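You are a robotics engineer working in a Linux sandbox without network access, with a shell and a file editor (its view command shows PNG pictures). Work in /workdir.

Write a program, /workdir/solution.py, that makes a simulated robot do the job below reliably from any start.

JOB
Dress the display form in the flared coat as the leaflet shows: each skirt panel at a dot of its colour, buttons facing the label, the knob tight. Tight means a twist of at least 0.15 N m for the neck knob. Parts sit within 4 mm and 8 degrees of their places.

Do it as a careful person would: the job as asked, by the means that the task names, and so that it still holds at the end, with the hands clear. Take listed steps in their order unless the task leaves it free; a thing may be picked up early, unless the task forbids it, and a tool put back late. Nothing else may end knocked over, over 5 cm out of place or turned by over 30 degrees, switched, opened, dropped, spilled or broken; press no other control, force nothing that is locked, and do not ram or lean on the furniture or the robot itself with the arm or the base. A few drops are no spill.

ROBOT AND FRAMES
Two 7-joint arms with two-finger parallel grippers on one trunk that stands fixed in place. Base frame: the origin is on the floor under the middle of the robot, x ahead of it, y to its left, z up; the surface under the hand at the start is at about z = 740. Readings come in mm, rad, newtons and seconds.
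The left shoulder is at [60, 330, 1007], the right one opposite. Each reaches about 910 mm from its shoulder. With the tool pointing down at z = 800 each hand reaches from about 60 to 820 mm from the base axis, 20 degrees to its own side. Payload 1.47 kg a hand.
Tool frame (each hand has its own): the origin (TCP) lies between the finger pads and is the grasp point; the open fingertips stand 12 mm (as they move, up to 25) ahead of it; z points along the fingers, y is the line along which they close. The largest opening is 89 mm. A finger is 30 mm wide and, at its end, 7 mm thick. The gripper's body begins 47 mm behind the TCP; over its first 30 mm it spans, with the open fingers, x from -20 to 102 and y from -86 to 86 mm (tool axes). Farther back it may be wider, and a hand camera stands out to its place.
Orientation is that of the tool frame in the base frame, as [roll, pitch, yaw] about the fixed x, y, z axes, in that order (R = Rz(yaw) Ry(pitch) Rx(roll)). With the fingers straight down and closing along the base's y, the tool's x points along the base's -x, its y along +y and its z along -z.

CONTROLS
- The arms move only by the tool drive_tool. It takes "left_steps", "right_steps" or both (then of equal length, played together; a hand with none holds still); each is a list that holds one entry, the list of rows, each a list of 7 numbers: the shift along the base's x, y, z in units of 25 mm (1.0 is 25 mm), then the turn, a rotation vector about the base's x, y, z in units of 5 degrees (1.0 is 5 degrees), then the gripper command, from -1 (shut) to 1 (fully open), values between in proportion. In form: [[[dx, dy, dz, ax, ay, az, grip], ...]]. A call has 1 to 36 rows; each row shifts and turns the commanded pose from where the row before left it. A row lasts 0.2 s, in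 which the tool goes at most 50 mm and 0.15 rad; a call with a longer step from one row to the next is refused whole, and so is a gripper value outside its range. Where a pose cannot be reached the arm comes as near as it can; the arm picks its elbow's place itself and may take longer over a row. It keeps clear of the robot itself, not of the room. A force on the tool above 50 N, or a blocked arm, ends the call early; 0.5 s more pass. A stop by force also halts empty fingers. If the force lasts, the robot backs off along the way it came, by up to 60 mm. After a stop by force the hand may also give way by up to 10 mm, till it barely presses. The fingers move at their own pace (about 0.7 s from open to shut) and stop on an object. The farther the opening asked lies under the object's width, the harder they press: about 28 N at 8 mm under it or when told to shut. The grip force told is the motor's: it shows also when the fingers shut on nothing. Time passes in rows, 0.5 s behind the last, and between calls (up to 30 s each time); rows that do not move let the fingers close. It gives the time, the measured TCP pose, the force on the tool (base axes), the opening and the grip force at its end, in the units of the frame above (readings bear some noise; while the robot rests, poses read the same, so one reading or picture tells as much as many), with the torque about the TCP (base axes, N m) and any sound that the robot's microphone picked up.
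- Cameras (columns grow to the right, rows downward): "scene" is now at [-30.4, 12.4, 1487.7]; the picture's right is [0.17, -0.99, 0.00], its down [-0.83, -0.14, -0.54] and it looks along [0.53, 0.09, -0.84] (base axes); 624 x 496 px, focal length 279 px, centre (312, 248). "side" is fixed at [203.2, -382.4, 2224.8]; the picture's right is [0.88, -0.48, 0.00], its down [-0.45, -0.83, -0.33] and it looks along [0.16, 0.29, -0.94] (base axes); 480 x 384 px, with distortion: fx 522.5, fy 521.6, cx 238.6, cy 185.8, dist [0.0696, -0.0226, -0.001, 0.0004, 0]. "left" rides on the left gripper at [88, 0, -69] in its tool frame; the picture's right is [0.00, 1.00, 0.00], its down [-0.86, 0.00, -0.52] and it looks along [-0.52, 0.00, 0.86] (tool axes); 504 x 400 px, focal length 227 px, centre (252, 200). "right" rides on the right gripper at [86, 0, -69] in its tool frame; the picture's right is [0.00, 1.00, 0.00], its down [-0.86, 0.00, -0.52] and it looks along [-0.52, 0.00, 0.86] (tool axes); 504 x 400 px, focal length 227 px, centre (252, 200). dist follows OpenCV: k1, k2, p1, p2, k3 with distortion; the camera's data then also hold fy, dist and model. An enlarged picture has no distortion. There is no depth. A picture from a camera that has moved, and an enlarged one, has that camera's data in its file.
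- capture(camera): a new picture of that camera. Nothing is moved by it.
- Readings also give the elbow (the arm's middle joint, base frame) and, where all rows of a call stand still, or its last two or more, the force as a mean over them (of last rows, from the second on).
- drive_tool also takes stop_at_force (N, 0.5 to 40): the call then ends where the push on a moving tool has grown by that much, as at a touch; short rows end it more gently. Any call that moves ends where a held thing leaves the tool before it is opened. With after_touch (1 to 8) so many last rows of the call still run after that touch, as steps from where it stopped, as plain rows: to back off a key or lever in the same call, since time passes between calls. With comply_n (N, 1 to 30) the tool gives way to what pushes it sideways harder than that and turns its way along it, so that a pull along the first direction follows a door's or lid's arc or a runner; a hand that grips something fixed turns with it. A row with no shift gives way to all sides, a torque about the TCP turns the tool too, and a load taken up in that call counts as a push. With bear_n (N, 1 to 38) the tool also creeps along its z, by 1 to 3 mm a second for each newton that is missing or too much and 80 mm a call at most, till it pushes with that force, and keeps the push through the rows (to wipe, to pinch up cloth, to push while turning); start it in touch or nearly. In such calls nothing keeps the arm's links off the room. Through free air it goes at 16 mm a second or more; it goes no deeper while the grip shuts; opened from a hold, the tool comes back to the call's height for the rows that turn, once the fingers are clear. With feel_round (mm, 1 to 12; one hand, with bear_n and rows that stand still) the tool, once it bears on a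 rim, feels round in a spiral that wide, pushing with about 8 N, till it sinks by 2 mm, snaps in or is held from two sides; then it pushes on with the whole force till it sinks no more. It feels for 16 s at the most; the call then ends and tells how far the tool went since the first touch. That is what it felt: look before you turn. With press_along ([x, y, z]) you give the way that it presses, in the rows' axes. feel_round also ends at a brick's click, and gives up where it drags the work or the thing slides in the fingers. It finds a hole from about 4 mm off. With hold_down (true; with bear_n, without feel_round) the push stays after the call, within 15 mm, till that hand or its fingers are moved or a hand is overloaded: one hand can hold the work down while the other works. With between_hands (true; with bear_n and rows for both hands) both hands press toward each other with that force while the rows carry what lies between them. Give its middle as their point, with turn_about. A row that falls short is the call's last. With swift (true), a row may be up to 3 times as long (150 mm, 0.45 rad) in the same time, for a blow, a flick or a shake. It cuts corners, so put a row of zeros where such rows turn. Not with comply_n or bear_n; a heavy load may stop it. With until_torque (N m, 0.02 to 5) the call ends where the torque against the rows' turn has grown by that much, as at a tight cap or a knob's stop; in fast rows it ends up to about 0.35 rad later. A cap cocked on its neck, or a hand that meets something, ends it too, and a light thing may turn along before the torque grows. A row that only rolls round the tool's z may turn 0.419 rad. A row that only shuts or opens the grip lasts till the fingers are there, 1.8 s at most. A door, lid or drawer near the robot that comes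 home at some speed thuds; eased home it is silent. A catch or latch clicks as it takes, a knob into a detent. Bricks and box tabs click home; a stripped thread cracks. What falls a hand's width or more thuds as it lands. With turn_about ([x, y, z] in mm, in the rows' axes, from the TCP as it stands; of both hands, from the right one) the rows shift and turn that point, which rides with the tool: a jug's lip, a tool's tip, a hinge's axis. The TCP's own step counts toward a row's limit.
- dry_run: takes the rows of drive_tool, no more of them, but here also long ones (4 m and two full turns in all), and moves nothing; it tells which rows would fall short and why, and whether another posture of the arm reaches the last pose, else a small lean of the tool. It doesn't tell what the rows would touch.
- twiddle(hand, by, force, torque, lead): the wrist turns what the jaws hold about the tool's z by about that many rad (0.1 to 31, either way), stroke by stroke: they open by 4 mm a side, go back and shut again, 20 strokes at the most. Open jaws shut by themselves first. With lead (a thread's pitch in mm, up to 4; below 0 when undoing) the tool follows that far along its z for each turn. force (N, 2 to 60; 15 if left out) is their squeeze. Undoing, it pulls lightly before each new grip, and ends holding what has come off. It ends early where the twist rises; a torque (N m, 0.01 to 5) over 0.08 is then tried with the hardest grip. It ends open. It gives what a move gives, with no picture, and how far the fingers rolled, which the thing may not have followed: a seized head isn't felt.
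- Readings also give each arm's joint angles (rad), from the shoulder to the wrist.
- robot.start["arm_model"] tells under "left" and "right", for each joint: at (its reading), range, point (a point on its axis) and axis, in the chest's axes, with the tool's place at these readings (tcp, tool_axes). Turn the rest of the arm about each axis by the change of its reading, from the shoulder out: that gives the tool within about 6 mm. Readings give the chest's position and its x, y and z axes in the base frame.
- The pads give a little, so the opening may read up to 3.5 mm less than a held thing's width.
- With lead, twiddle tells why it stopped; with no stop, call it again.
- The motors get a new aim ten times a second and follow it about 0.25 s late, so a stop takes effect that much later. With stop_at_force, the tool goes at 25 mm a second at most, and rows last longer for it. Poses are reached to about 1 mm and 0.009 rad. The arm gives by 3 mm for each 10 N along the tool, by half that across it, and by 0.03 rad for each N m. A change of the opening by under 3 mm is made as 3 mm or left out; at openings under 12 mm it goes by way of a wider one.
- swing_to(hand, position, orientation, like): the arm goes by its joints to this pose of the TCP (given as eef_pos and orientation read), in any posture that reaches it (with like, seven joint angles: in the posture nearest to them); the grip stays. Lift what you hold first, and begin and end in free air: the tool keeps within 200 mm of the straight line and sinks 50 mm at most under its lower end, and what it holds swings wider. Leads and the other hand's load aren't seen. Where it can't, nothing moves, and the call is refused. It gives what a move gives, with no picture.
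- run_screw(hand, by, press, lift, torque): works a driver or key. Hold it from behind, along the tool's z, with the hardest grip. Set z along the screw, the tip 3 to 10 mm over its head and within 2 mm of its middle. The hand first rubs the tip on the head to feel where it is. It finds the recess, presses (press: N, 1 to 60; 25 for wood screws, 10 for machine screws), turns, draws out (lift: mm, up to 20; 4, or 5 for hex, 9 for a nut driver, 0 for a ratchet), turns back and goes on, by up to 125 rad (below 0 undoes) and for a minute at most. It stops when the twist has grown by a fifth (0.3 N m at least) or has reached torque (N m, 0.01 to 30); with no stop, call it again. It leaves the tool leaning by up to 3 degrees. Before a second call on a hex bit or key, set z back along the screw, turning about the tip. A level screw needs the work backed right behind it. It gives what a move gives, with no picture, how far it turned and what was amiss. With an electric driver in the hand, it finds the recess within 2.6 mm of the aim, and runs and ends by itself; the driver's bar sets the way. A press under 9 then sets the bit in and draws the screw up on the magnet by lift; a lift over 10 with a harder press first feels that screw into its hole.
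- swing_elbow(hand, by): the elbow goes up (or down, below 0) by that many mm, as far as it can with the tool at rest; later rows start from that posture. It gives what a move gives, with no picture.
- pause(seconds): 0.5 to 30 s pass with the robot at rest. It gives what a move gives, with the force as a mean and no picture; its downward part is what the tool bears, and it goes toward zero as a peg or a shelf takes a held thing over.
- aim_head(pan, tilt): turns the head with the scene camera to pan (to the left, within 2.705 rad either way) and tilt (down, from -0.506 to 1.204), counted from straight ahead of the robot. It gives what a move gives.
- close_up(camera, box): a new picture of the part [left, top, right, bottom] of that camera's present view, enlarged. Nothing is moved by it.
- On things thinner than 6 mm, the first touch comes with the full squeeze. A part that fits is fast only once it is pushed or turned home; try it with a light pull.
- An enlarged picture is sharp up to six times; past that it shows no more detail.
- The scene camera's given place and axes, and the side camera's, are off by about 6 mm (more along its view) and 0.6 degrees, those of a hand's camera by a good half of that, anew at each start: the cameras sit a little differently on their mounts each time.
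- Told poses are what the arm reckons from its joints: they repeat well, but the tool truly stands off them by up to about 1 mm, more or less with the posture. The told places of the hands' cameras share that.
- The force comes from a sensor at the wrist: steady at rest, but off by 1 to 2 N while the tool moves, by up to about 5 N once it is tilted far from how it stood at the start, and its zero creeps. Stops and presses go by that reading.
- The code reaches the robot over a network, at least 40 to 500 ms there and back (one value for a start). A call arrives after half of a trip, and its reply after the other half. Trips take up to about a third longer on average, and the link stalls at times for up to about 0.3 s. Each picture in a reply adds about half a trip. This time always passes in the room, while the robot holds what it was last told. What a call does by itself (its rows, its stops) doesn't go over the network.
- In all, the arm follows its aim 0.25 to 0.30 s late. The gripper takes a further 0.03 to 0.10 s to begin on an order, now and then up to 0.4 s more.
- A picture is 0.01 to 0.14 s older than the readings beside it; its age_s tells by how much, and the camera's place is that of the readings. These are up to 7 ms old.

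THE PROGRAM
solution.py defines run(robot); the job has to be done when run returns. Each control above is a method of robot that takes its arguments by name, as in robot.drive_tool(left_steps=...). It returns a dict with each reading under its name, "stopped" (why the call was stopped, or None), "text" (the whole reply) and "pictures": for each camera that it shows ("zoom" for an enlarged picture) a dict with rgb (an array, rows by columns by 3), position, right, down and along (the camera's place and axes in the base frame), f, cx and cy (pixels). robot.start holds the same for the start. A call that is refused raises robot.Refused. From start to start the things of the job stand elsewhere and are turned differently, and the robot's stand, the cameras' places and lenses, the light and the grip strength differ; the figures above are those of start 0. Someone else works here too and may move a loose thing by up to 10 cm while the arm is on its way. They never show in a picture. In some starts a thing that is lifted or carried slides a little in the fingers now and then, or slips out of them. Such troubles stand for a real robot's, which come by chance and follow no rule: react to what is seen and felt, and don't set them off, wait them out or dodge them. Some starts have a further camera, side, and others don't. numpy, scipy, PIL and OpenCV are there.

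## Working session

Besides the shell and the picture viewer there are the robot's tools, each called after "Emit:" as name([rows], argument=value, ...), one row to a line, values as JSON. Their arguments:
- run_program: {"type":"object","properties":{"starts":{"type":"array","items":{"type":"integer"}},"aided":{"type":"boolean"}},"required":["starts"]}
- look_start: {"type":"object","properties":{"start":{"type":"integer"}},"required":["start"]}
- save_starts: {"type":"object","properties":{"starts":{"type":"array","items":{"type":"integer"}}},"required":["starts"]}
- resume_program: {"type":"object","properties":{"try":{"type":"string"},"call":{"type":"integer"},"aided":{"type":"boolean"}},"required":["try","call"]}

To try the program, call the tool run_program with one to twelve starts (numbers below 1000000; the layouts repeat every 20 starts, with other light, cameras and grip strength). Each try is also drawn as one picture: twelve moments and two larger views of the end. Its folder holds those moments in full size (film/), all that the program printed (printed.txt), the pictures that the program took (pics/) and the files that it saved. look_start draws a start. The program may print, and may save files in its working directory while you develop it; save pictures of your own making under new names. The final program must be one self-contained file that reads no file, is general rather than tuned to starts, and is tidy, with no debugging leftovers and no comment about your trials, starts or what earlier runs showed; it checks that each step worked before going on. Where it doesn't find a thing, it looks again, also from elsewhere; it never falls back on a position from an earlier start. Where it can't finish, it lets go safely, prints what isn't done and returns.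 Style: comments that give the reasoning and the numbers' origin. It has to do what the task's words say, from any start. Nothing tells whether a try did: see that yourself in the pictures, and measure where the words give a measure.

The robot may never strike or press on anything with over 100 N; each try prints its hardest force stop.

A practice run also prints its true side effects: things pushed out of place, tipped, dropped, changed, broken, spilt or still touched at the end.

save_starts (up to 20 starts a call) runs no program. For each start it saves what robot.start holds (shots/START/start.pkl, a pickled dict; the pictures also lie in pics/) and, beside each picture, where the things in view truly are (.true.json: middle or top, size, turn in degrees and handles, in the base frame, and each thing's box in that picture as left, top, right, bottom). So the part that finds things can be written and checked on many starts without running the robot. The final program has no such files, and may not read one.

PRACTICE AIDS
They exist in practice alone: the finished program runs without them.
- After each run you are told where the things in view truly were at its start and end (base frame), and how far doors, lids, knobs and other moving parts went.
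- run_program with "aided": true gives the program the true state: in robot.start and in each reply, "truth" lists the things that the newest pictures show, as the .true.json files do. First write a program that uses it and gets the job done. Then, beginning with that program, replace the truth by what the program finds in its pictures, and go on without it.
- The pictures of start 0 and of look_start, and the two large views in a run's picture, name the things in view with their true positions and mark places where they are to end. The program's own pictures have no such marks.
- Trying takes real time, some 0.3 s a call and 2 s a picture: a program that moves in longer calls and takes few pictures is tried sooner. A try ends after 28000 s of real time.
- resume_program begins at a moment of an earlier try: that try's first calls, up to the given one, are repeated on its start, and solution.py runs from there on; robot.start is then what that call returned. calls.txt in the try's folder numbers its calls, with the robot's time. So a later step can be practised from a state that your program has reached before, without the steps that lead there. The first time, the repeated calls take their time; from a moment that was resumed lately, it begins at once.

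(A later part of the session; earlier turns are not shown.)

```bash
cd /workdir && ls && ls src dev runs && wc -l src/*.py dev/*.py && cat dev/mk.sh dev/t7.py && tail -60 runs/019_start0/solution.py
```

```text
dev
pics
runs
shots
solution.py
src
start0
dev:
__pycache__
armov.py
ba0.pkl
ba0.py
base.py
dbg.py
det.py
explore.py
fitform.py
fitparts.py
fitparts2.py
fitrings.py
fitsleeve.py
k0.py
kin.py
mk.sh
mont.py
off.py
r.py
rec.py
replay.py
show.py
sim.py
t1.py
t2.py
t3.py
t4.py
t5.py
t6.py
t7.py
t8.py
tools.py

runs:
002_start0
003_start0
004_start0
005_start0
006_start0
007_start0
007_start1
007_start10
007_start13
007_start14
007_start15
007_start17
007_start19
007_start3
007_start5
007_start8
007_start9
008_start0
008_start14
008_start9
009_start0
010_start0
011_start0
012_start0
013_start0
014_start0
015_start0
016_start0
017_start0
018_start0
019_start0
020_start0

src:
a_geometry.py
b_vision.py
c_parts.py
d_arm.py
e_world.py
f_plan.py
g_job.py
h_job.py
    86 src/a_geometry.py
   403 src/b_vision.py
   134 src/c_parts.py
   385 src/d_arm.py
   392 src/e_world.py
   128 src/f_plan.py
   272 src/g_job.py
   164 src/h_job.py
    24 dev/armov.py
    44 dev/ba0.py
    76 dev/base.py
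    77 dev/dbg.py
    27 dev/det.py
    28 dev/explore.py
    33 dev/fitform.py
    68 dev/fitparts.py
    44 dev/fitparts2.py
    28 dev/fitrings.py
    32 dev/fitsleeve.py
    21 dev/k0.py
    44 dev/kin.py
    12 dev/mont.py
     9 dev/off.py
    12 dev/r.py
    17 dev/rec.py
    28 dev/replay.py
    15 dev/show.py
    29 dev/sim.py
    26 dev/t1.py
    12 dev/t2.py
     8 dev/t3.py
    11 dev/t4.py
    10 dev/t5.py
     5 dev/t6.py
    22 dev/t7.py
     0 dev/t8.py
    78 dev/tools.py
  2804 total
#!/bin/bash
# mk.sh letters tail-file...
cd /workdir; L=$1; shift
: > solution.py
for f in src/*.py; do b=$(basename $f); if [[ $L == *${b:0:1}* ]]; then cat $f >> solution.py; printf '\n\n' >> solution.py; fi; done
cat "$@" >> solution.py
_mis=misfit
def misfit(kind,T,goal):
    d=inv(goal)@T
    if LAX[0]:T=goal@shift(z=-np.clip(d[2,3],-12,12))@d
    return _mis(kind,T,goal)
LAX=[False]
_ins=Dresser.insert
def insert(self,st,th):
    LAX[0]=True;r=_ins(self,st,th);LAX[0]=False;return r
Dresser.insert=insert
_in=Dresser.inspect
def inspect(self,arm,th):
    _in(self,arm,th);return True
Dresser.inspect=inspect
_seats=Job.seats
def seats(self,kind):
    S=_seats(self,kind)
    return [Seat(s.base,shift(z=-2)@s.T) if s.base is self.world.form else s for s in S]
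Job.seats=seats
def run(robot):
    robot=Recorder(robot);d=Job(robot);w=d.world;w.survey();d.home=w.form.T;checkpoint(d)
    for k in (BELT,BODICE,SLEEVE,COLLAR,DISC):d.fill(k)
def _insp(self,r,arm,thing):
    _p(self,'INSPECT',thing.kind.name,r,_tw(inv(thing.seat.base.T@thing.seat.T)@thing.T),'form',self.world.form.T[:3,3].round(1),round(yaw_of(self.world.form.T)/DEG,1));_save(self,'inspect',self._v,[thing])
_wrap(Dresser,'inspect',_insp)
def _take(self,r,st):
    g=st.grip;_p(self,'take',st.stop.thing.kind.name,st.arm.name,r,'cost',round(st.cost,1),'grip',[i for i,h in enumerate(GRIPS[st.stop.thing.kind]) if h.T is g.T],'w',st.arm.width,'F',st.arm.reading('contact_force').round(1))
_wrap(Dresser,'take',_take)
def _drive(self,r,*a,**k):
    if not r:print(f'[{self.rig.robot.n}]    stopped:',self.rig.now['stopped'],self.reading('contact_force').round(1),flush=True)
_wrap(Arm,'drive',_drive)
KINDS={k.name:k for k in [FORM,*PANELS.values(),BELT,BODICE,SLEEVE,RACK,COLLAR,DISC,KNOB]}
def checkpoint(d,name=''):
    w=d.world;ix=lambda c:None if c is None else c.name if isinstance(c,Arm) else w.things.index(c)
    S=dict(things=[(t.kind.name,t.T,ix(t.carrier),t.seat and (ix(t.seat.base),t.seat.T)) for t in w.things],clutter=[c.__dict__ for c in w.clutter],
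      w={k:getattr(w,k) for k in('table','mat','mat_half','casts','faces')},scene=w.scene_camera.prior,arms={a.name:(a.mount.T,a.order,a.load,a.aim) for a in w.arms},
      start=Recorder.pack(None,d.rig.robot.start),now={k:v for k,v in d.rig.now.items() if k!='pictures'},extra={k:v for k,v in d.__dict__.items() if isinstance(v,np.ndarray)})
    pickle.dump(S,open(f'ck{d.rig.robot.n:04d}.pkl','wb'));_p(d,'checkpoint',name,round(_time.time()-_T0))
def restore(robot,path):
    S=pickle.load(open(path,'rb'));st=S['start'];st['pictures']={k:{**p,'rgb':cv2.imdecode(p['rgb'],1)} for k,p in st['pictures'].items()}
    live=robot.start;robot.start=st;robot.n=int(path[-8:-4]);d=Job(robot);w=d.world;d.rig.now.update(S['now']);d.rig.now.update({k:v for k,v in live.items() if k!='pictures'})
    w.__dict__.update(S['w']);d.__dict__.update(S['extra']);w.scene_camera=Link(S['scene'],(1.,.0015));w.clutter=[]
    for c in S['clutter']:s=Shape();s.__dict__.update(c);w.clutter.append(s)
    for a in w.arms:m,a.order,a.load,a.aim=S['arms'][a.name];a.mount=Link(m)
    w.things=[Thing(KINDS[k],T) for k,T,_,_ in S['things']];w.form=w.things[0]
    for t,(k,T,c,seat) in zip(w.things,S['things']):
        if c is not None:t.put(T,d.rig.arms[c] if isinstance(c,str) else w.things[c])
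        if c==0:t.loosen(SETTLED,T)
        if seat:t.seat=Seat(w.things[seat[0]],seat[1]);t.sits=True
        if t.kind is RACK:t.shape=RACK.bulk
    return d
_T0=_time.time()

_adv=Job.advance
def advance(self,kind):
    t=_time.time();_adv(self,kind)
    if not any(len(a.load) for a in self.world.arms):checkpoint(self,kind.name)
Job.advance=advance
_sw=Arm.swing
def swing(self,goal,obs):
    q=self.q;_sw(self,goal,obs)
    if len(self.load):print('   carried: strays(direct)',round(self.strays(q,goal)),'dq',np.abs(goal-q).sum().round(1))
Arm.swing=swing
exec(open('/workdir/dev/t7.py').read().split('def run')[0])
def show(d,th,name,dirs):
    w=d.world;arm=th.carrier;o=arm.other
    T=pose((430,arm.side*60,1080),arm.tool[:3,:3])
    arm.swing(arm.best_postures(T,w.obstacles(),arm.q)[0][0],w.obstacles());o.grip(OPEN)
    for i,(a,e) in enumerate(dirs):
        az=-arm.side*np.pi/2+a*DEG
        if w.vantage(o,apply(th.T,(0,0,0)),200,[heading(az,e*DEG),heading(az,(e+10)*DEG)]) is not None:
            v=w.photo(o,apply(th.T,ring(18,0,n=6)) if i%2 else th.corners,12);Image.fromarray(v.rgb).save(f'{name}{i}.png')
            pickle.dump((v.rgb,v.f,v.centre,v.T,th.T),open(f'{name}{i}.pkl','wb'))
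    w.park(o)
def run(robot):
    robot=Recorder(robot);d=restore(robot,'/workdir/runs/018_start0/ck0117.pkl');w=d.world;d.home=w.form.T
    for k in (SLEEVE,COLLAR,DISC,KNOB):
        while not any(t.carrier in w.arms for t in w.of(k)):d.advance(k)
        th=[t for t in w.of(k) if t.carrier in w.arms][0]
        show(d,th,k.name[:3],[(0,-20),(-50,-15),(50,-15),(-70,0),(70,0),(0,-40)] if k is SLEEVE else [(0,-40),(40,-20)])
        if k is not KNOB:d.fill(k)
    checkpoint(d)
```

```bash
cd /workdir && cat src/a_geometry.py src/b_vision.py
```

```text
from collections import namedtuple

import cv2
import numpy as np
from scipy.spatial.transform import Rotation

# Lengths are in mm, angles in rad, and poses are 4 x 4 matrices in the base frame.
X, Y, Z = np.eye(3)
DEG = np.pi / 180
HANDS = ("left", "right")


class Failed(Exception):
    """A step did not work and cannot be made good where it stands."""


def unit(v):
    v = np.asarray(v, float)
    return v / (np.linalg.norm(v, axis=-1, keepdims=True) + 1e-12)


def pose(p=(0, 0, 0), R=None):
    T = np.eye(4)
    T[:3, 3] = p
    if R is not None:
        T[:3, :3] = R
    return T


def spin(rotvec):
    return Rotation.from_rotvec(rotvec).as_matrix()


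def shift(x=0.0, y=0.0, z=0.0):
    return pose((x, y, z))


def turn(axis, angle):
    return pose(R=spin(np.asarray(axis) * angle))


def axes(z, x):
    """The rotation with this z axis whose x axis lies as near to x as it can."""
    z = unit(z)
    x = unit(np.asarray(x, float) - z * np.dot(x, z))
    return np.column_stack([x, np.cross(z, x), z])


def inv(T):
    return pose(-T[:3, :3].T @ T[:3, 3], T[:3, :3].T)


def apply(T, points):
    return np.asarray(points, float) @ T[:3, :3].T + T[:3, 3]


def rotvec(R):
    return Rotation.from_matrix(R[:3, :3]).as_rotvec()


def twist(T):
    return np.r_[T[:3, 3], rotvec(T)]


def gap(A, B):
    """Distance and angle between two poses."""
    d = twist(inv(A) @ B)
    return np.linalg.norm(d[:3]), np.linalg.norm(d[3:])


def between(A, B, t):
    return pose(A[:3, 3] + t * (B[:3, 3] - A[:3, 3]),
                spin(t * rotvec(B[:3, :3] @ A[:3, :3].T)) @ A[:3, :3])


def heading(azimuth, elevation=0.0):
    return np.array([np.cos(azimuth) * np.cos(elevation), np.sin(azimuth) * np.cos(elevation),
                     np.sin(elevation)])


def yaw_of(T):
    return np.arctan2(T[1, 0], T[0, 0])


def wrap(angle):
    return (angle + np.pi) % (2 * np.pi) - np.pi
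# ---------------------------------------------------------------------------------------------
# Measuring: the edges of a known shape are laid over the edges in the pictures
# ---------------------------------------------------------------------------------------------

def ring(rx, z, ry=None, n=32, at=(0, 0), phase=0.0):
    a = phase + 2 * np.pi * np.arange(n) / n
    return np.column_stack([at[0] + rx * np.cos(a), at[1] + (ry or rx) * np.sin(a), np.full(n, z)])


def rectangle(x0, x1, y0, y1, z):
    return np.array([[x0, y0, z], [x1, y0, z], [x1, y1, z], [x0, y1, z]], float)


def tints(rgb):
    """log(R / G) and log(G / B), which shade leaves alone, and the brightness log(G)."""
    return np.log(rgb + 4.0) @ np.array([[1, 0, 0], [-1, 1, 1], [0, -1, 0]])


# The range of each colour's tints, with the camera's cast taken off so that the mat reads MAT_TINT.
RED, GOLD, BROWN, PALE, GREEN, ANY = range(6)
TINTS = np.array([(0.45, 3, -1, 0.28, 0, 9), (-0.2, 0.7, 0.56, 3, 0, 9), (0.17, 0.48, 0.2, 0.62, 0, 9),
                  (-0.04, 0.21, 0.0, 0.38, 4.2, 9), (-0.5, -0.07, -0.1, 0.35, 0, 9), (-9, 9, -9, 9, -9, 9)])
MAT_TINT = np.array([-0.155, 0.155, 4.45])


class Shape:
    """Convex solids, which hide what lies behind them, and the edges that a camera can see."""

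    def __init__(self):
        self.solids = []
        self.edges = np.zeros((0, 13))     # two ends, the normals of both sides, sharp or not
        self.hoops = []                    # each solid's rings of corners

    def _add_edges(self, a, b, n1, n2, sharp):
        self.edges = np.vstack([self.edges, np.column_stack([a, b, n1, n2, sharp])])

    def loft(self, *rings, soft=(), T=None):
        """A convex solid skinned over rings of points. The soft rings show only as its outline."""
        P = np.array(rings if T is None else [apply(T, r) for r in rings], float)
        Q, middle = np.roll(P, -1, 1), P.mean((0, 1))
        side = unit(np.cross(Q[1:] - P[:-1], P[1:] - Q[:-1]))
        side *= np.sign(np.sum(side * (P[:-1] + Q[1:] - 2 * middle), -1, keepdims=True))
        caps = [unit(np.cross(P[k], Q[k]).sum(0)) for k in (0, -1)]
        caps = [c * np.sign(c @ (P[k, 0] - middle)) for c, k in zip(caps, (0, -1))]
        normals = np.vstack([side.reshape(-1, 3), caps])
        points = P.reshape(-1, 3)
        self.solids.append((normals, (points @ normals.T).max(0), middle,
                            np.linalg.norm(points - middle, axis=1).max()))
        self.hoops.append(P)
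        bands = [np.tile(caps[0], (P.shape[1], 1)), *side, np.tile(caps[1], (P.shape[1], 1))]
        parts = [(P[k], Q[k], bands[k], bands[k + 1], k not in soft) for k in range(len(P))]
        parts += [(P[k], P[k + 1], side[k], np.roll(side[k], 1, 0), True) for k in range(len(P) - 1)]
        for a, b, n1, n2, hard in parts:
            self._add_edges(a, b, n1, n2, hard & (np.sum(n1 * n2, 1) < np.cos(28 * DEG)))
        return self

    def box(self, x0, x1, y0, y1, z0, z1, **how):
        return self.loft(rectangle(x0, x1, y0, y1, z0), rectangle(x0, x1, y0, y1, z1), **how)

    def line(self, points, normal, closed=True):
        """A painted border or the rim of a hole, on a face with this normal."""
        a, b = np.asarray(points, float), np.roll(points, -1, 0)
        if not closed:
            a, b = a[:-1], b[:-1]
        n = np.tile(unit(normal), (len(a), 1))
        self._add_edges(a, b, n, n, np.ones(len(a)))
        return self

    def skin(self, pitch):
        """Points all over the surface, about one in each cube of that pitch."""
        points = []
        for P in self.hoops:
            hoops = [np.broadcast_to(P[0].mean(0), P[0].shape), *P, np.broadcast_to(P[-1].mean(0), P[0].shape)]
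            for a, b in zip(hoops, hoops[1:]):
                band = np.linspace(a, b, int(1.5 * np.linalg.norm(b - a, axis=1).max() / pitch) + 2)
                beside = np.roll(band, 1, 1)
                count = int(1.5 * np.linalg.norm(beside - band, axis=2).max() / pitch) + 2
                points.append(np.linspace(band, beside, count).reshape(-1, 3))
        points = np.vstack(points)
        return points[np.unique(np.round(points / pitch) @ [1e8, 1e4, 1], return_index=True)[1]]

    def distance(self, points):
        """How far points lie outside the solids, at least: the farthest of a solid's planes."""
        least = np.full(points.shape[:-1], 500.0)
        for normals, offsets, middle, radius in self.solids:
            d = np.linalg.norm(points - middle, axis=-1) - radius
            near = d < 90
            d[near] = np.maximum(d[near], (points[near] @ normals.T - offsets).max(-1, initial=-99))
            least = np.minimum(least, d)
        return least

    def hides(self, points, eye):
        """Which points are hidden from the eye. Solids shrink a little so as not to hide their own edges."""
        hidden = np.zeros(len(points), bool)
        near = passes(np.array([(*middle, radius) for _, _, middle, radius in self.solids]), points, eye)
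        for k in np.flatnonzero(near.any(0)):
            normals, offsets, _, _ = self.solids[k]
            i = np.flatnonzero(near[:, k] & ~hidden)
            room, rate = offsets - 0.08 - points[i] @ normals.T, (eye - points[i]) @ normals.T
            t = room / np.where(np.abs(rate) < 1e-9, 1e-9, rate)
            enter = np.where(rate < -1e-9, t, 0).max(1, initial=0)
            hidden[i] = enter < np.where(rate >= -1e-9, t, 1).min(1, initial=1)
        return hidden


def passes(balls, points, eye):
    """For each point and each ball (centre, radius): whether the line of sight meets the ball."""
    centres, rays = balls[:, :3] - eye, points - eye
    length = np.linalg.norm(rays, axis=1, keepdims=True)
    along = rays @ centres.T / length
    t = np.clip(along, 0, length)
    return np.sum(centres ** 2, 1) - 2 * t * along + t * t < balls[:, 3] ** 2


class Balls:
    """The robot's own parts, as far as they block a camera's sight."""

    def __init__(self, balls):
        self.balls = balls

    def hides(self, points, eye):
        centres, radii = self.balls[:, :3] - eye, self.balls[:, 3]
        distance, hidden = np.linalg.norm(centres, axis=1), np.zeros(len(points), bool)
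        for i in range(0, len(points), 4000):
            # Only balls in the cone of these rays count, and not the one round the camera itself.
            rays = unit(points[i:i + 4000] - eye)
            axis = unit(rays.mean(0))
            cone = np.arccos(np.clip(rays @ axis, -1, 1)).max() + np.arcsin(np.minimum(radii / distance, 1))
            near = (np.arccos(np.clip(unit(centres) @ axis, -1, 1)) <= cone) & (distance > radii + 15)
            hidden[i:i + 4000] = passes(self.balls[near], points[i:i + 4000], eye).any(1)
        return hidden


class Link:
    """One pose in a chain of poses. With a sigma (mm and rad, in its own axes) a fit may move it."""

    def __init__(self, T, sigma=None):
        self.prior, self.T = T.copy(), T.copy()
        self.sigma = None if sigma is None else np.repeat(sigma, 6 // len(sigma)).astype(float)
        self.spread = self.sigma


def chained(links):
    T = np.eye(4)
    for link in links:
        T = T @ link.T
    return T


class Body:
    def __init__(self, shape, *links):
        self.shape = shape
        self.links = [k if isinstance(k, Link) else Link(k) for k in links]

    @property
    def T(self):
        return chained(self.links)


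class View:
    """A picture, the chain of poses that leads to its camera, and the bodies that may block its sight."""

    def __init__(self, picture, links, blockers=(), cast=(0, 0, 0)):
        self.rgb, self.cast = picture["rgb"], cast
        self.f = picture["f"]
        self.centre = np.array([picture["cx"], picture["cy"]]) - 0.5    # pixel centres at whole numbers
        self.size = np.array(self.rgb.shape[1::-1])
        self.links, self.blockers = list(links), list(blockers)
        # The square root evens out the grain between dark and light, and lifts edges in shadow.
        smooth = cv2.GaussianBlur(16 * np.sqrt(self.rgb.astype(np.float32) + 8), (0, 0), 0.9)
        self.gx = cv2.Scharr(smooth, -1, 1, 0) / 32
        self.gy = cv2.Scharr(smooth, -1, 0, 1) / 32
        self.grain = max(0.25, float(np.median(np.linalg.norm(self.gx, axis=2))))

    @property
    def T(self):
        return chained(self.links)

    def project(self, points):
        c = apply(inv(self.T), points)
        return self.f * c[..., :2] / np.maximum(c[..., 2:], 1) + self.centre

    def scale(self, point):
        """Pixels to the millimetre at a point."""
        return self.f / np.linalg.norm(point - self.T[:3, 3])

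    def inside(self, pixels, border=3):
        return np.all((pixels > border) & (pixels < self.size - 1 - border), -1)

    def blocked(self, points, but=None):
        hidden = np.zeros(len(points), bool)
        for other in self.blockers:
            if other is not but:
                back = inv(other.T)
                hidden |= other.shape.hides(apply(back, points), apply(back, self.T[:3, 3]))
        return hidden

    def sample(self, points, but=None):
        """The tints at these points, and which of the points the picture shows."""
        pixels = self.project(points)
        rgb = cv2.remap(self.rgb, pixels.astype(np.float32).reshape(len(points), -1, 2), None, cv2.INTER_LINEAR)
        seen = self.inside(pixels)
        seen[seen] = ~self.blocked(points[seen], but)
        return tints(rgb).reshape(points.shape) - self.cast, seen

    def surface(self, body, points):
        """The same for points on a body, given in its axes."""
        tint, seen = self.sample(apply(body.T, points), body)
        return tint, seen & ~body.shape.hides(points, apply(inv(body.T), self.T[:3, 3]))

    def colours(self, points, but=None):
        """How well the picture shows each of the colours at these points, and which of them it shows."""
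        tint, seen = self.sample(points, but)
        margins = [(np.minimum(tint - t[0::2], t[1::2] - tint) / [0.08, 0.08, 0.4]).min(-1) for t in TINTS]
        return np.clip(0.5 + np.stack(margins, -1), 0, 1).astype(np.float32), seen

    def outline(self, body, step=6.0):
        """Points every few pixels along the body's visible edges: in the body's axes, in the picture,
        and the edge's normal there."""
        T, e = body.T, body.shape.edges
        eye = apply(inv(T), self.T[:3, 3])
        sight = unit(eye - (e[:, :3] + e[:, 3:6]) / 2)
        f1, f2 = np.sum(sight * e[:, 6:9], 1), np.sum(sight * e[:, 9:12], 1)
        ids = np.flatnonzero(((f1 > 0) != (f2 > 0)) | ((e[:, 12] > 0) & (np.minimum(f1, f2) > 0.1)))
        span = self.project(apply(T, e[ids, 3:6])) - self.project(apply(T, e[ids, :3]))
        count = np.minimum(np.linalg.norm(span, axis=1) / step + ids * 0.618 % 1, 300).astype(int)
        along = np.concatenate([np.zeros(0)] + [(np.arange(n) + 0.5) / n for n in count if n])
        ids, span = np.repeat(ids, count), np.repeat(span, count, 0)
        points = e[ids, :3] + along[:, None] * (e[ids, 3:6] - e[ids, :3])
        world = apply(T, points)
        pixels = self.project(world)
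        keep = self.inside(pixels) & (apply(inv(self.T), world)[:, 2] > 20)
        if keep.any():
            keep[keep] = ~body.shape.hides(points[keep], eye)
            keep[keep] = ~self.blocked(world[keep], body)
        return points[keep], pixels[keep], unit(span[keep]) @ [[0, 1], [-1, 0]]

    def contrast(self, pixels, normals):
        """How strongly the colour changes across each edge point, as a mean along the edge."""
        shape, total = pixels.shape[:-1], 0
        normals = np.broadcast_to(normals, pixels.shape).reshape(shape[0], -1, 2).astype(np.float32)
        pixels = pixels.reshape(shape[0], -1, 2)
        for t in (-1.5, 0, 1.5):
            at = (pixels + t * normals[..., ::-1] * [1, -1]).astype(np.float32)
            total = total + (cv2.remap(self.gx, at, None, cv2.INTER_CUBIC) * normals[..., :1]
                             + cv2.remap(self.gy, at, None, cv2.INTER_CUBIC) * normals[..., 1:])
        return np.linalg.norm(total / 3, axis=-1).reshape(shape)

    def clarity(self, contrast):
        """0 where there is only grain, near 1 at a plain edge."""
        return np.clip(1 - 1.5 * self.grain / (contrast + 1e-6), 0, 1) ** 2

    def edges_near(self, pixels, normals, reach):
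        """The nearest clear edge on each normal: its pixel and its weight."""
        offsets = np.arange(-reach - 1, reach + 1.01, 0.5)
        c = self.contrast(pixels[:, None] + offsets[:, None] * normals[:, None], normals[:, None])
        peak = (c[:, 1:-1] >= c[:, :-2]) & (c[:, 1:-1] > c[:, 2:])
        merit = peak * self.clarity(c[:, 1:-1]) * c[:, 1:-1] ** 0.4 * np.exp(-(offsets[1:-1] / reach) ** 2)
        k, i = merit.argmax(1) + 1, np.arange(len(c))
        before, top, after = c[i, k - 1], c[i, k], c[i, k + 1]
        at = offsets[k] + 0.25 * np.clip((after - before) / (2 * top - before - after + 1e-9), -1, 1)
        return pixels + at[:, None] * normals, self.clarity(top) * peak[i, k - 1]


def fit(pairs, doubt=2.0, step=6.0, free=None):
    """Moves the free links till the bodies' edges lie on those of the pictures (Gauss-Newton with
    Tukey weights). pairs holds (view, body). The search for edges narrows from doubt (mm) to two
    pixels. Gives for each pair the share of its edge points that found an edge, and their number."""
    free = free or list({id(k): k for view, body in pairs for k in view.links + body.links
                         if k.sigma is not None}.values())
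    column = {id(k): 6 * i for i, k in enumerate(free)}
    firmness = np.concatenate([k.sigma for k in free]) ** -2.0
    for reach_mm in (*np.geomspace(doubt, 0.4, 3 + int(doubt ** 0.7)), 0):
        matches = []
        for view, body in pairs:
            points, pixels, normals = view.outline(body, step)
            if len(points):
                reach = np.clip(np.ceil(reach_mm * view.scale(apply(body.T, points.mean(0)))), 2, 30)
                matches.append((points, normals, reach, *view.edges_near(pixels, normals, reach)))
            else:
                matches.append(None)
        for cut in (1.6, 1.2, 0.9, 0.8):
            H = np.diag(firmness)
            g = -firmness * np.concatenate([twist(inv(k.prior) @ k.T) for k in free])
            report = []
            for (view, body), match in zip(pairs, matches):
                if match is None:
                    report.append((0.0, 0))
                    continue
                points, normals, reach, found, weight = match
                world, camera = apply(body.T, points), view.T
                c = apply(inv(camera), world)
                miss = np.sum((found - view.project(world)) * normals, 1)
                slope = np.column_stack([normals, -np.sum(normals * c[:, :2], 1) / c[:, 2]])
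                slope = (slope * view.f / c[:, 2:]) @ camera[:3, :3].T
                J = np.zeros((len(points), len(g)))
                for sign, links in ((1, body.links), (-1, view.links)):
                    F = np.eye(4)
                    for k in links:
                        F = F @ k.T
                        if id(k) in column:
                            s = sign * slope @ F[:3, :3]
                            J[:, column[id(k)]:column[id(k)] + 6] += np.hstack(
                                [s, np.cross(apply(inv(F), world), s)])
                # An edge point is good to about 0.7 px, and the shapes to about 0.2 mm.
                variance = 0.7 ** 2 + (0.2 * view.f / c[:, 2]) ** 2
                w = weight * np.clip(1 - (miss / (cut * reach)) ** 2, 0, 1) ** 2 / variance
                H += J.T @ (J * w[:, None])
                g += J.T @ (w * miss)
                report.append((float(np.mean((np.abs(miss) < 1.3) & (weight > 0.3))), len(points)))
            for k, d in zip(free, np.linalg.solve(H, g).reshape(-1, 6)):
                k.T = k.T @ pose(d[:3], spin(d[3:]))
    for k, spread in zip(free, np.sqrt(np.diag(np.linalg.inv(H))).reshape(-1, 6)):
        k.spread = spread
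    return report


def slide(view, body, link, doubt, step=5.0):
    """Finds the shift in the picture, up to doubt (mm), at which the body's edges agree best with it,
    and moves link by that much. This brings a rough guess into the range of fit."""
    points, pixels, normals = view.outline(body, step)
    if len(points) < 10:
        return
    pick = np.linspace(0, len(points) - 1, min(len(points), 260)).astype(int)
    pixels, normals, best = pixels[pick], normals[pick], np.zeros(2)
    reach = doubt * view.scale(apply(body.T, points.mean(0)))
    for half, pitch in ((reach, max(1.5, reach / 20)), (2.0, 0.5)):
        line = np.arange(-half, half + 0.01, pitch)
        grid = best + np.stack(np.meshgrid(line, line), -1).reshape(-1, 2)
        c = view.contrast(pixels[:, None] + grid, normals[:, None])
        best = grid[np.argmax((view.clarity(c) * np.minimum(c, 12) ** 0.5).mean(0))]
    depth = apply(inv(view.T), apply(body.T, points))[:, 2]
    displace(view, body, link, view.T[:3, :3] @ np.r_[best / view.f / np.mean(1 / depth), 0])


def displace(view, body, link, move):
    """Shifts the body relative to the view by moving a link of either."""
    links, sign = (body.links, 1) if link in body.links else (view.links, -1)
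    frame = chained(links[:links.index(link) + 1])
    link.T = link.T @ pose(sign * frame[:3, :3].T @ move)


def home_in(view, body, link, doubt):
    """Lays a large body on a picture by moving one link. Parallel edges can trap a fit that starts at
    the wrong distance, so it starts at several. Gives the share of the edges that were found."""
    start, ray, tries = link.T, unit(body.T[:3, 3] - view.T[:3, 3]), []
    for depth in np.linspace(-doubt, doubt, 2 * int(doubt / 7) + 1):
        link.T = start
        displace(view, body, link, depth * ray)
        slide(view, body, link, doubt)
        tries.append((fit([(view, body)], 3, free=[link])[0][0], link.T))
    share, link.T = max(tries, key=lambda t: t[0])
    return share


def survey_grid(centre, count, pitch):
    line = pitch * np.arange(-count, count + 1)
    return centre + np.stack([*np.meshgrid(line, line, indexing="ij"), np.zeros((len(line),) * 2)], -1)


def colour_search(view, kind, centre, half):
    """Finds a kind of thing by its colours, within half (mm) of a spot on the ground. The picture is
    laid flat on the ground, and so is the thing's painted likeness as the camera would see it in
    each way that it can lie. Gives (score, pose) for the best place and turn of each."""
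    pitch, eye = 2.5, view.T[:3, 3]

    def flat(points):
        on_ground = eye + (points - eye) * (centre[2] - eye[2]) / np.minimum(points[:, 2:] - eye[2], -30)
        return np.round((on_ground - centre)[:, :2] / pitch).astype(int)

    n, stamps = int(half / pitch), []
    for rest in kind.rests:
        upward = np.argsort(apply(rest, kind.skin)[:, 2])
        period = kind.period if rest[2, 2] > 0.99 or rest[2, 2] < -0.99 else 2 * np.pi
        for yaw in np.linspace(0, period, int(period * kind.radius / 9) + 1, endpoint=False):
            T = pose(centre) @ turn(Z, yaw) @ rest
            stamps.append((T, upward))
    reach = max(np.abs(flat(apply(T, kind.skin[::7]))).max() for T, _ in stamps) + 10
    if reach > 250:
        return []
    likeness, seen = view.colours(survey_grid(centre, n + reach, pitch))
    if any((likeness[..., c][seen] > 0.7).sum() < 8 for c in kind.marks):
        return []
    likeness[~seen] = 0.25
    around = np.where(seen, 1 - 0.75 * likeness[..., kind.main], 0.6).astype(np.float32)
    found = []
    for T, upward in stamps:
        spots = flat(apply(T, kind.skin[upward]))
        low = spots.min(0) - 3
        stamp = np.full(spots.max(0) - low + 4, 255, np.uint8)
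        stamp[tuple((spots - low).T)] = kind.colours[upward]
        body = cv2.morphologyEx(np.uint8(stamp != 255), cv2.MORPH_CLOSE, np.ones((2, 2)))
        rim = cv2.dilate(body, np.ones((7, 7))) - cv2.dilate(body, np.ones((3, 3)))
        (i, j), (h, w) = low + reach, stamp.shape
        total, weights = 0, 0
        for image, mask in [(likeness[..., c], stamp == c) for c in range(ANY)] + [(around, rim)]:
            if mask.sum() > 5:
                mean = cv2.matchTemplate(image[i:i + h + 2 * n, j:j + w + 2 * n], np.float32(mask / mask.sum()), cv2.TM_CCORR)
                total, weights = total + mask.sum() ** 0.3 * np.log(np.maximum(mean, 0.02)), weights + mask.sum() ** 0.3
        score = np.exp(total / weights)
        for u, v in np.argwhere((score > 0.4) & (score == cv2.dilate(score, np.ones((9, 9))))):
            found.append((float(score[u, v]), shift((u - n) * pitch, (v - n) * pitch) @ T))
    return found
```

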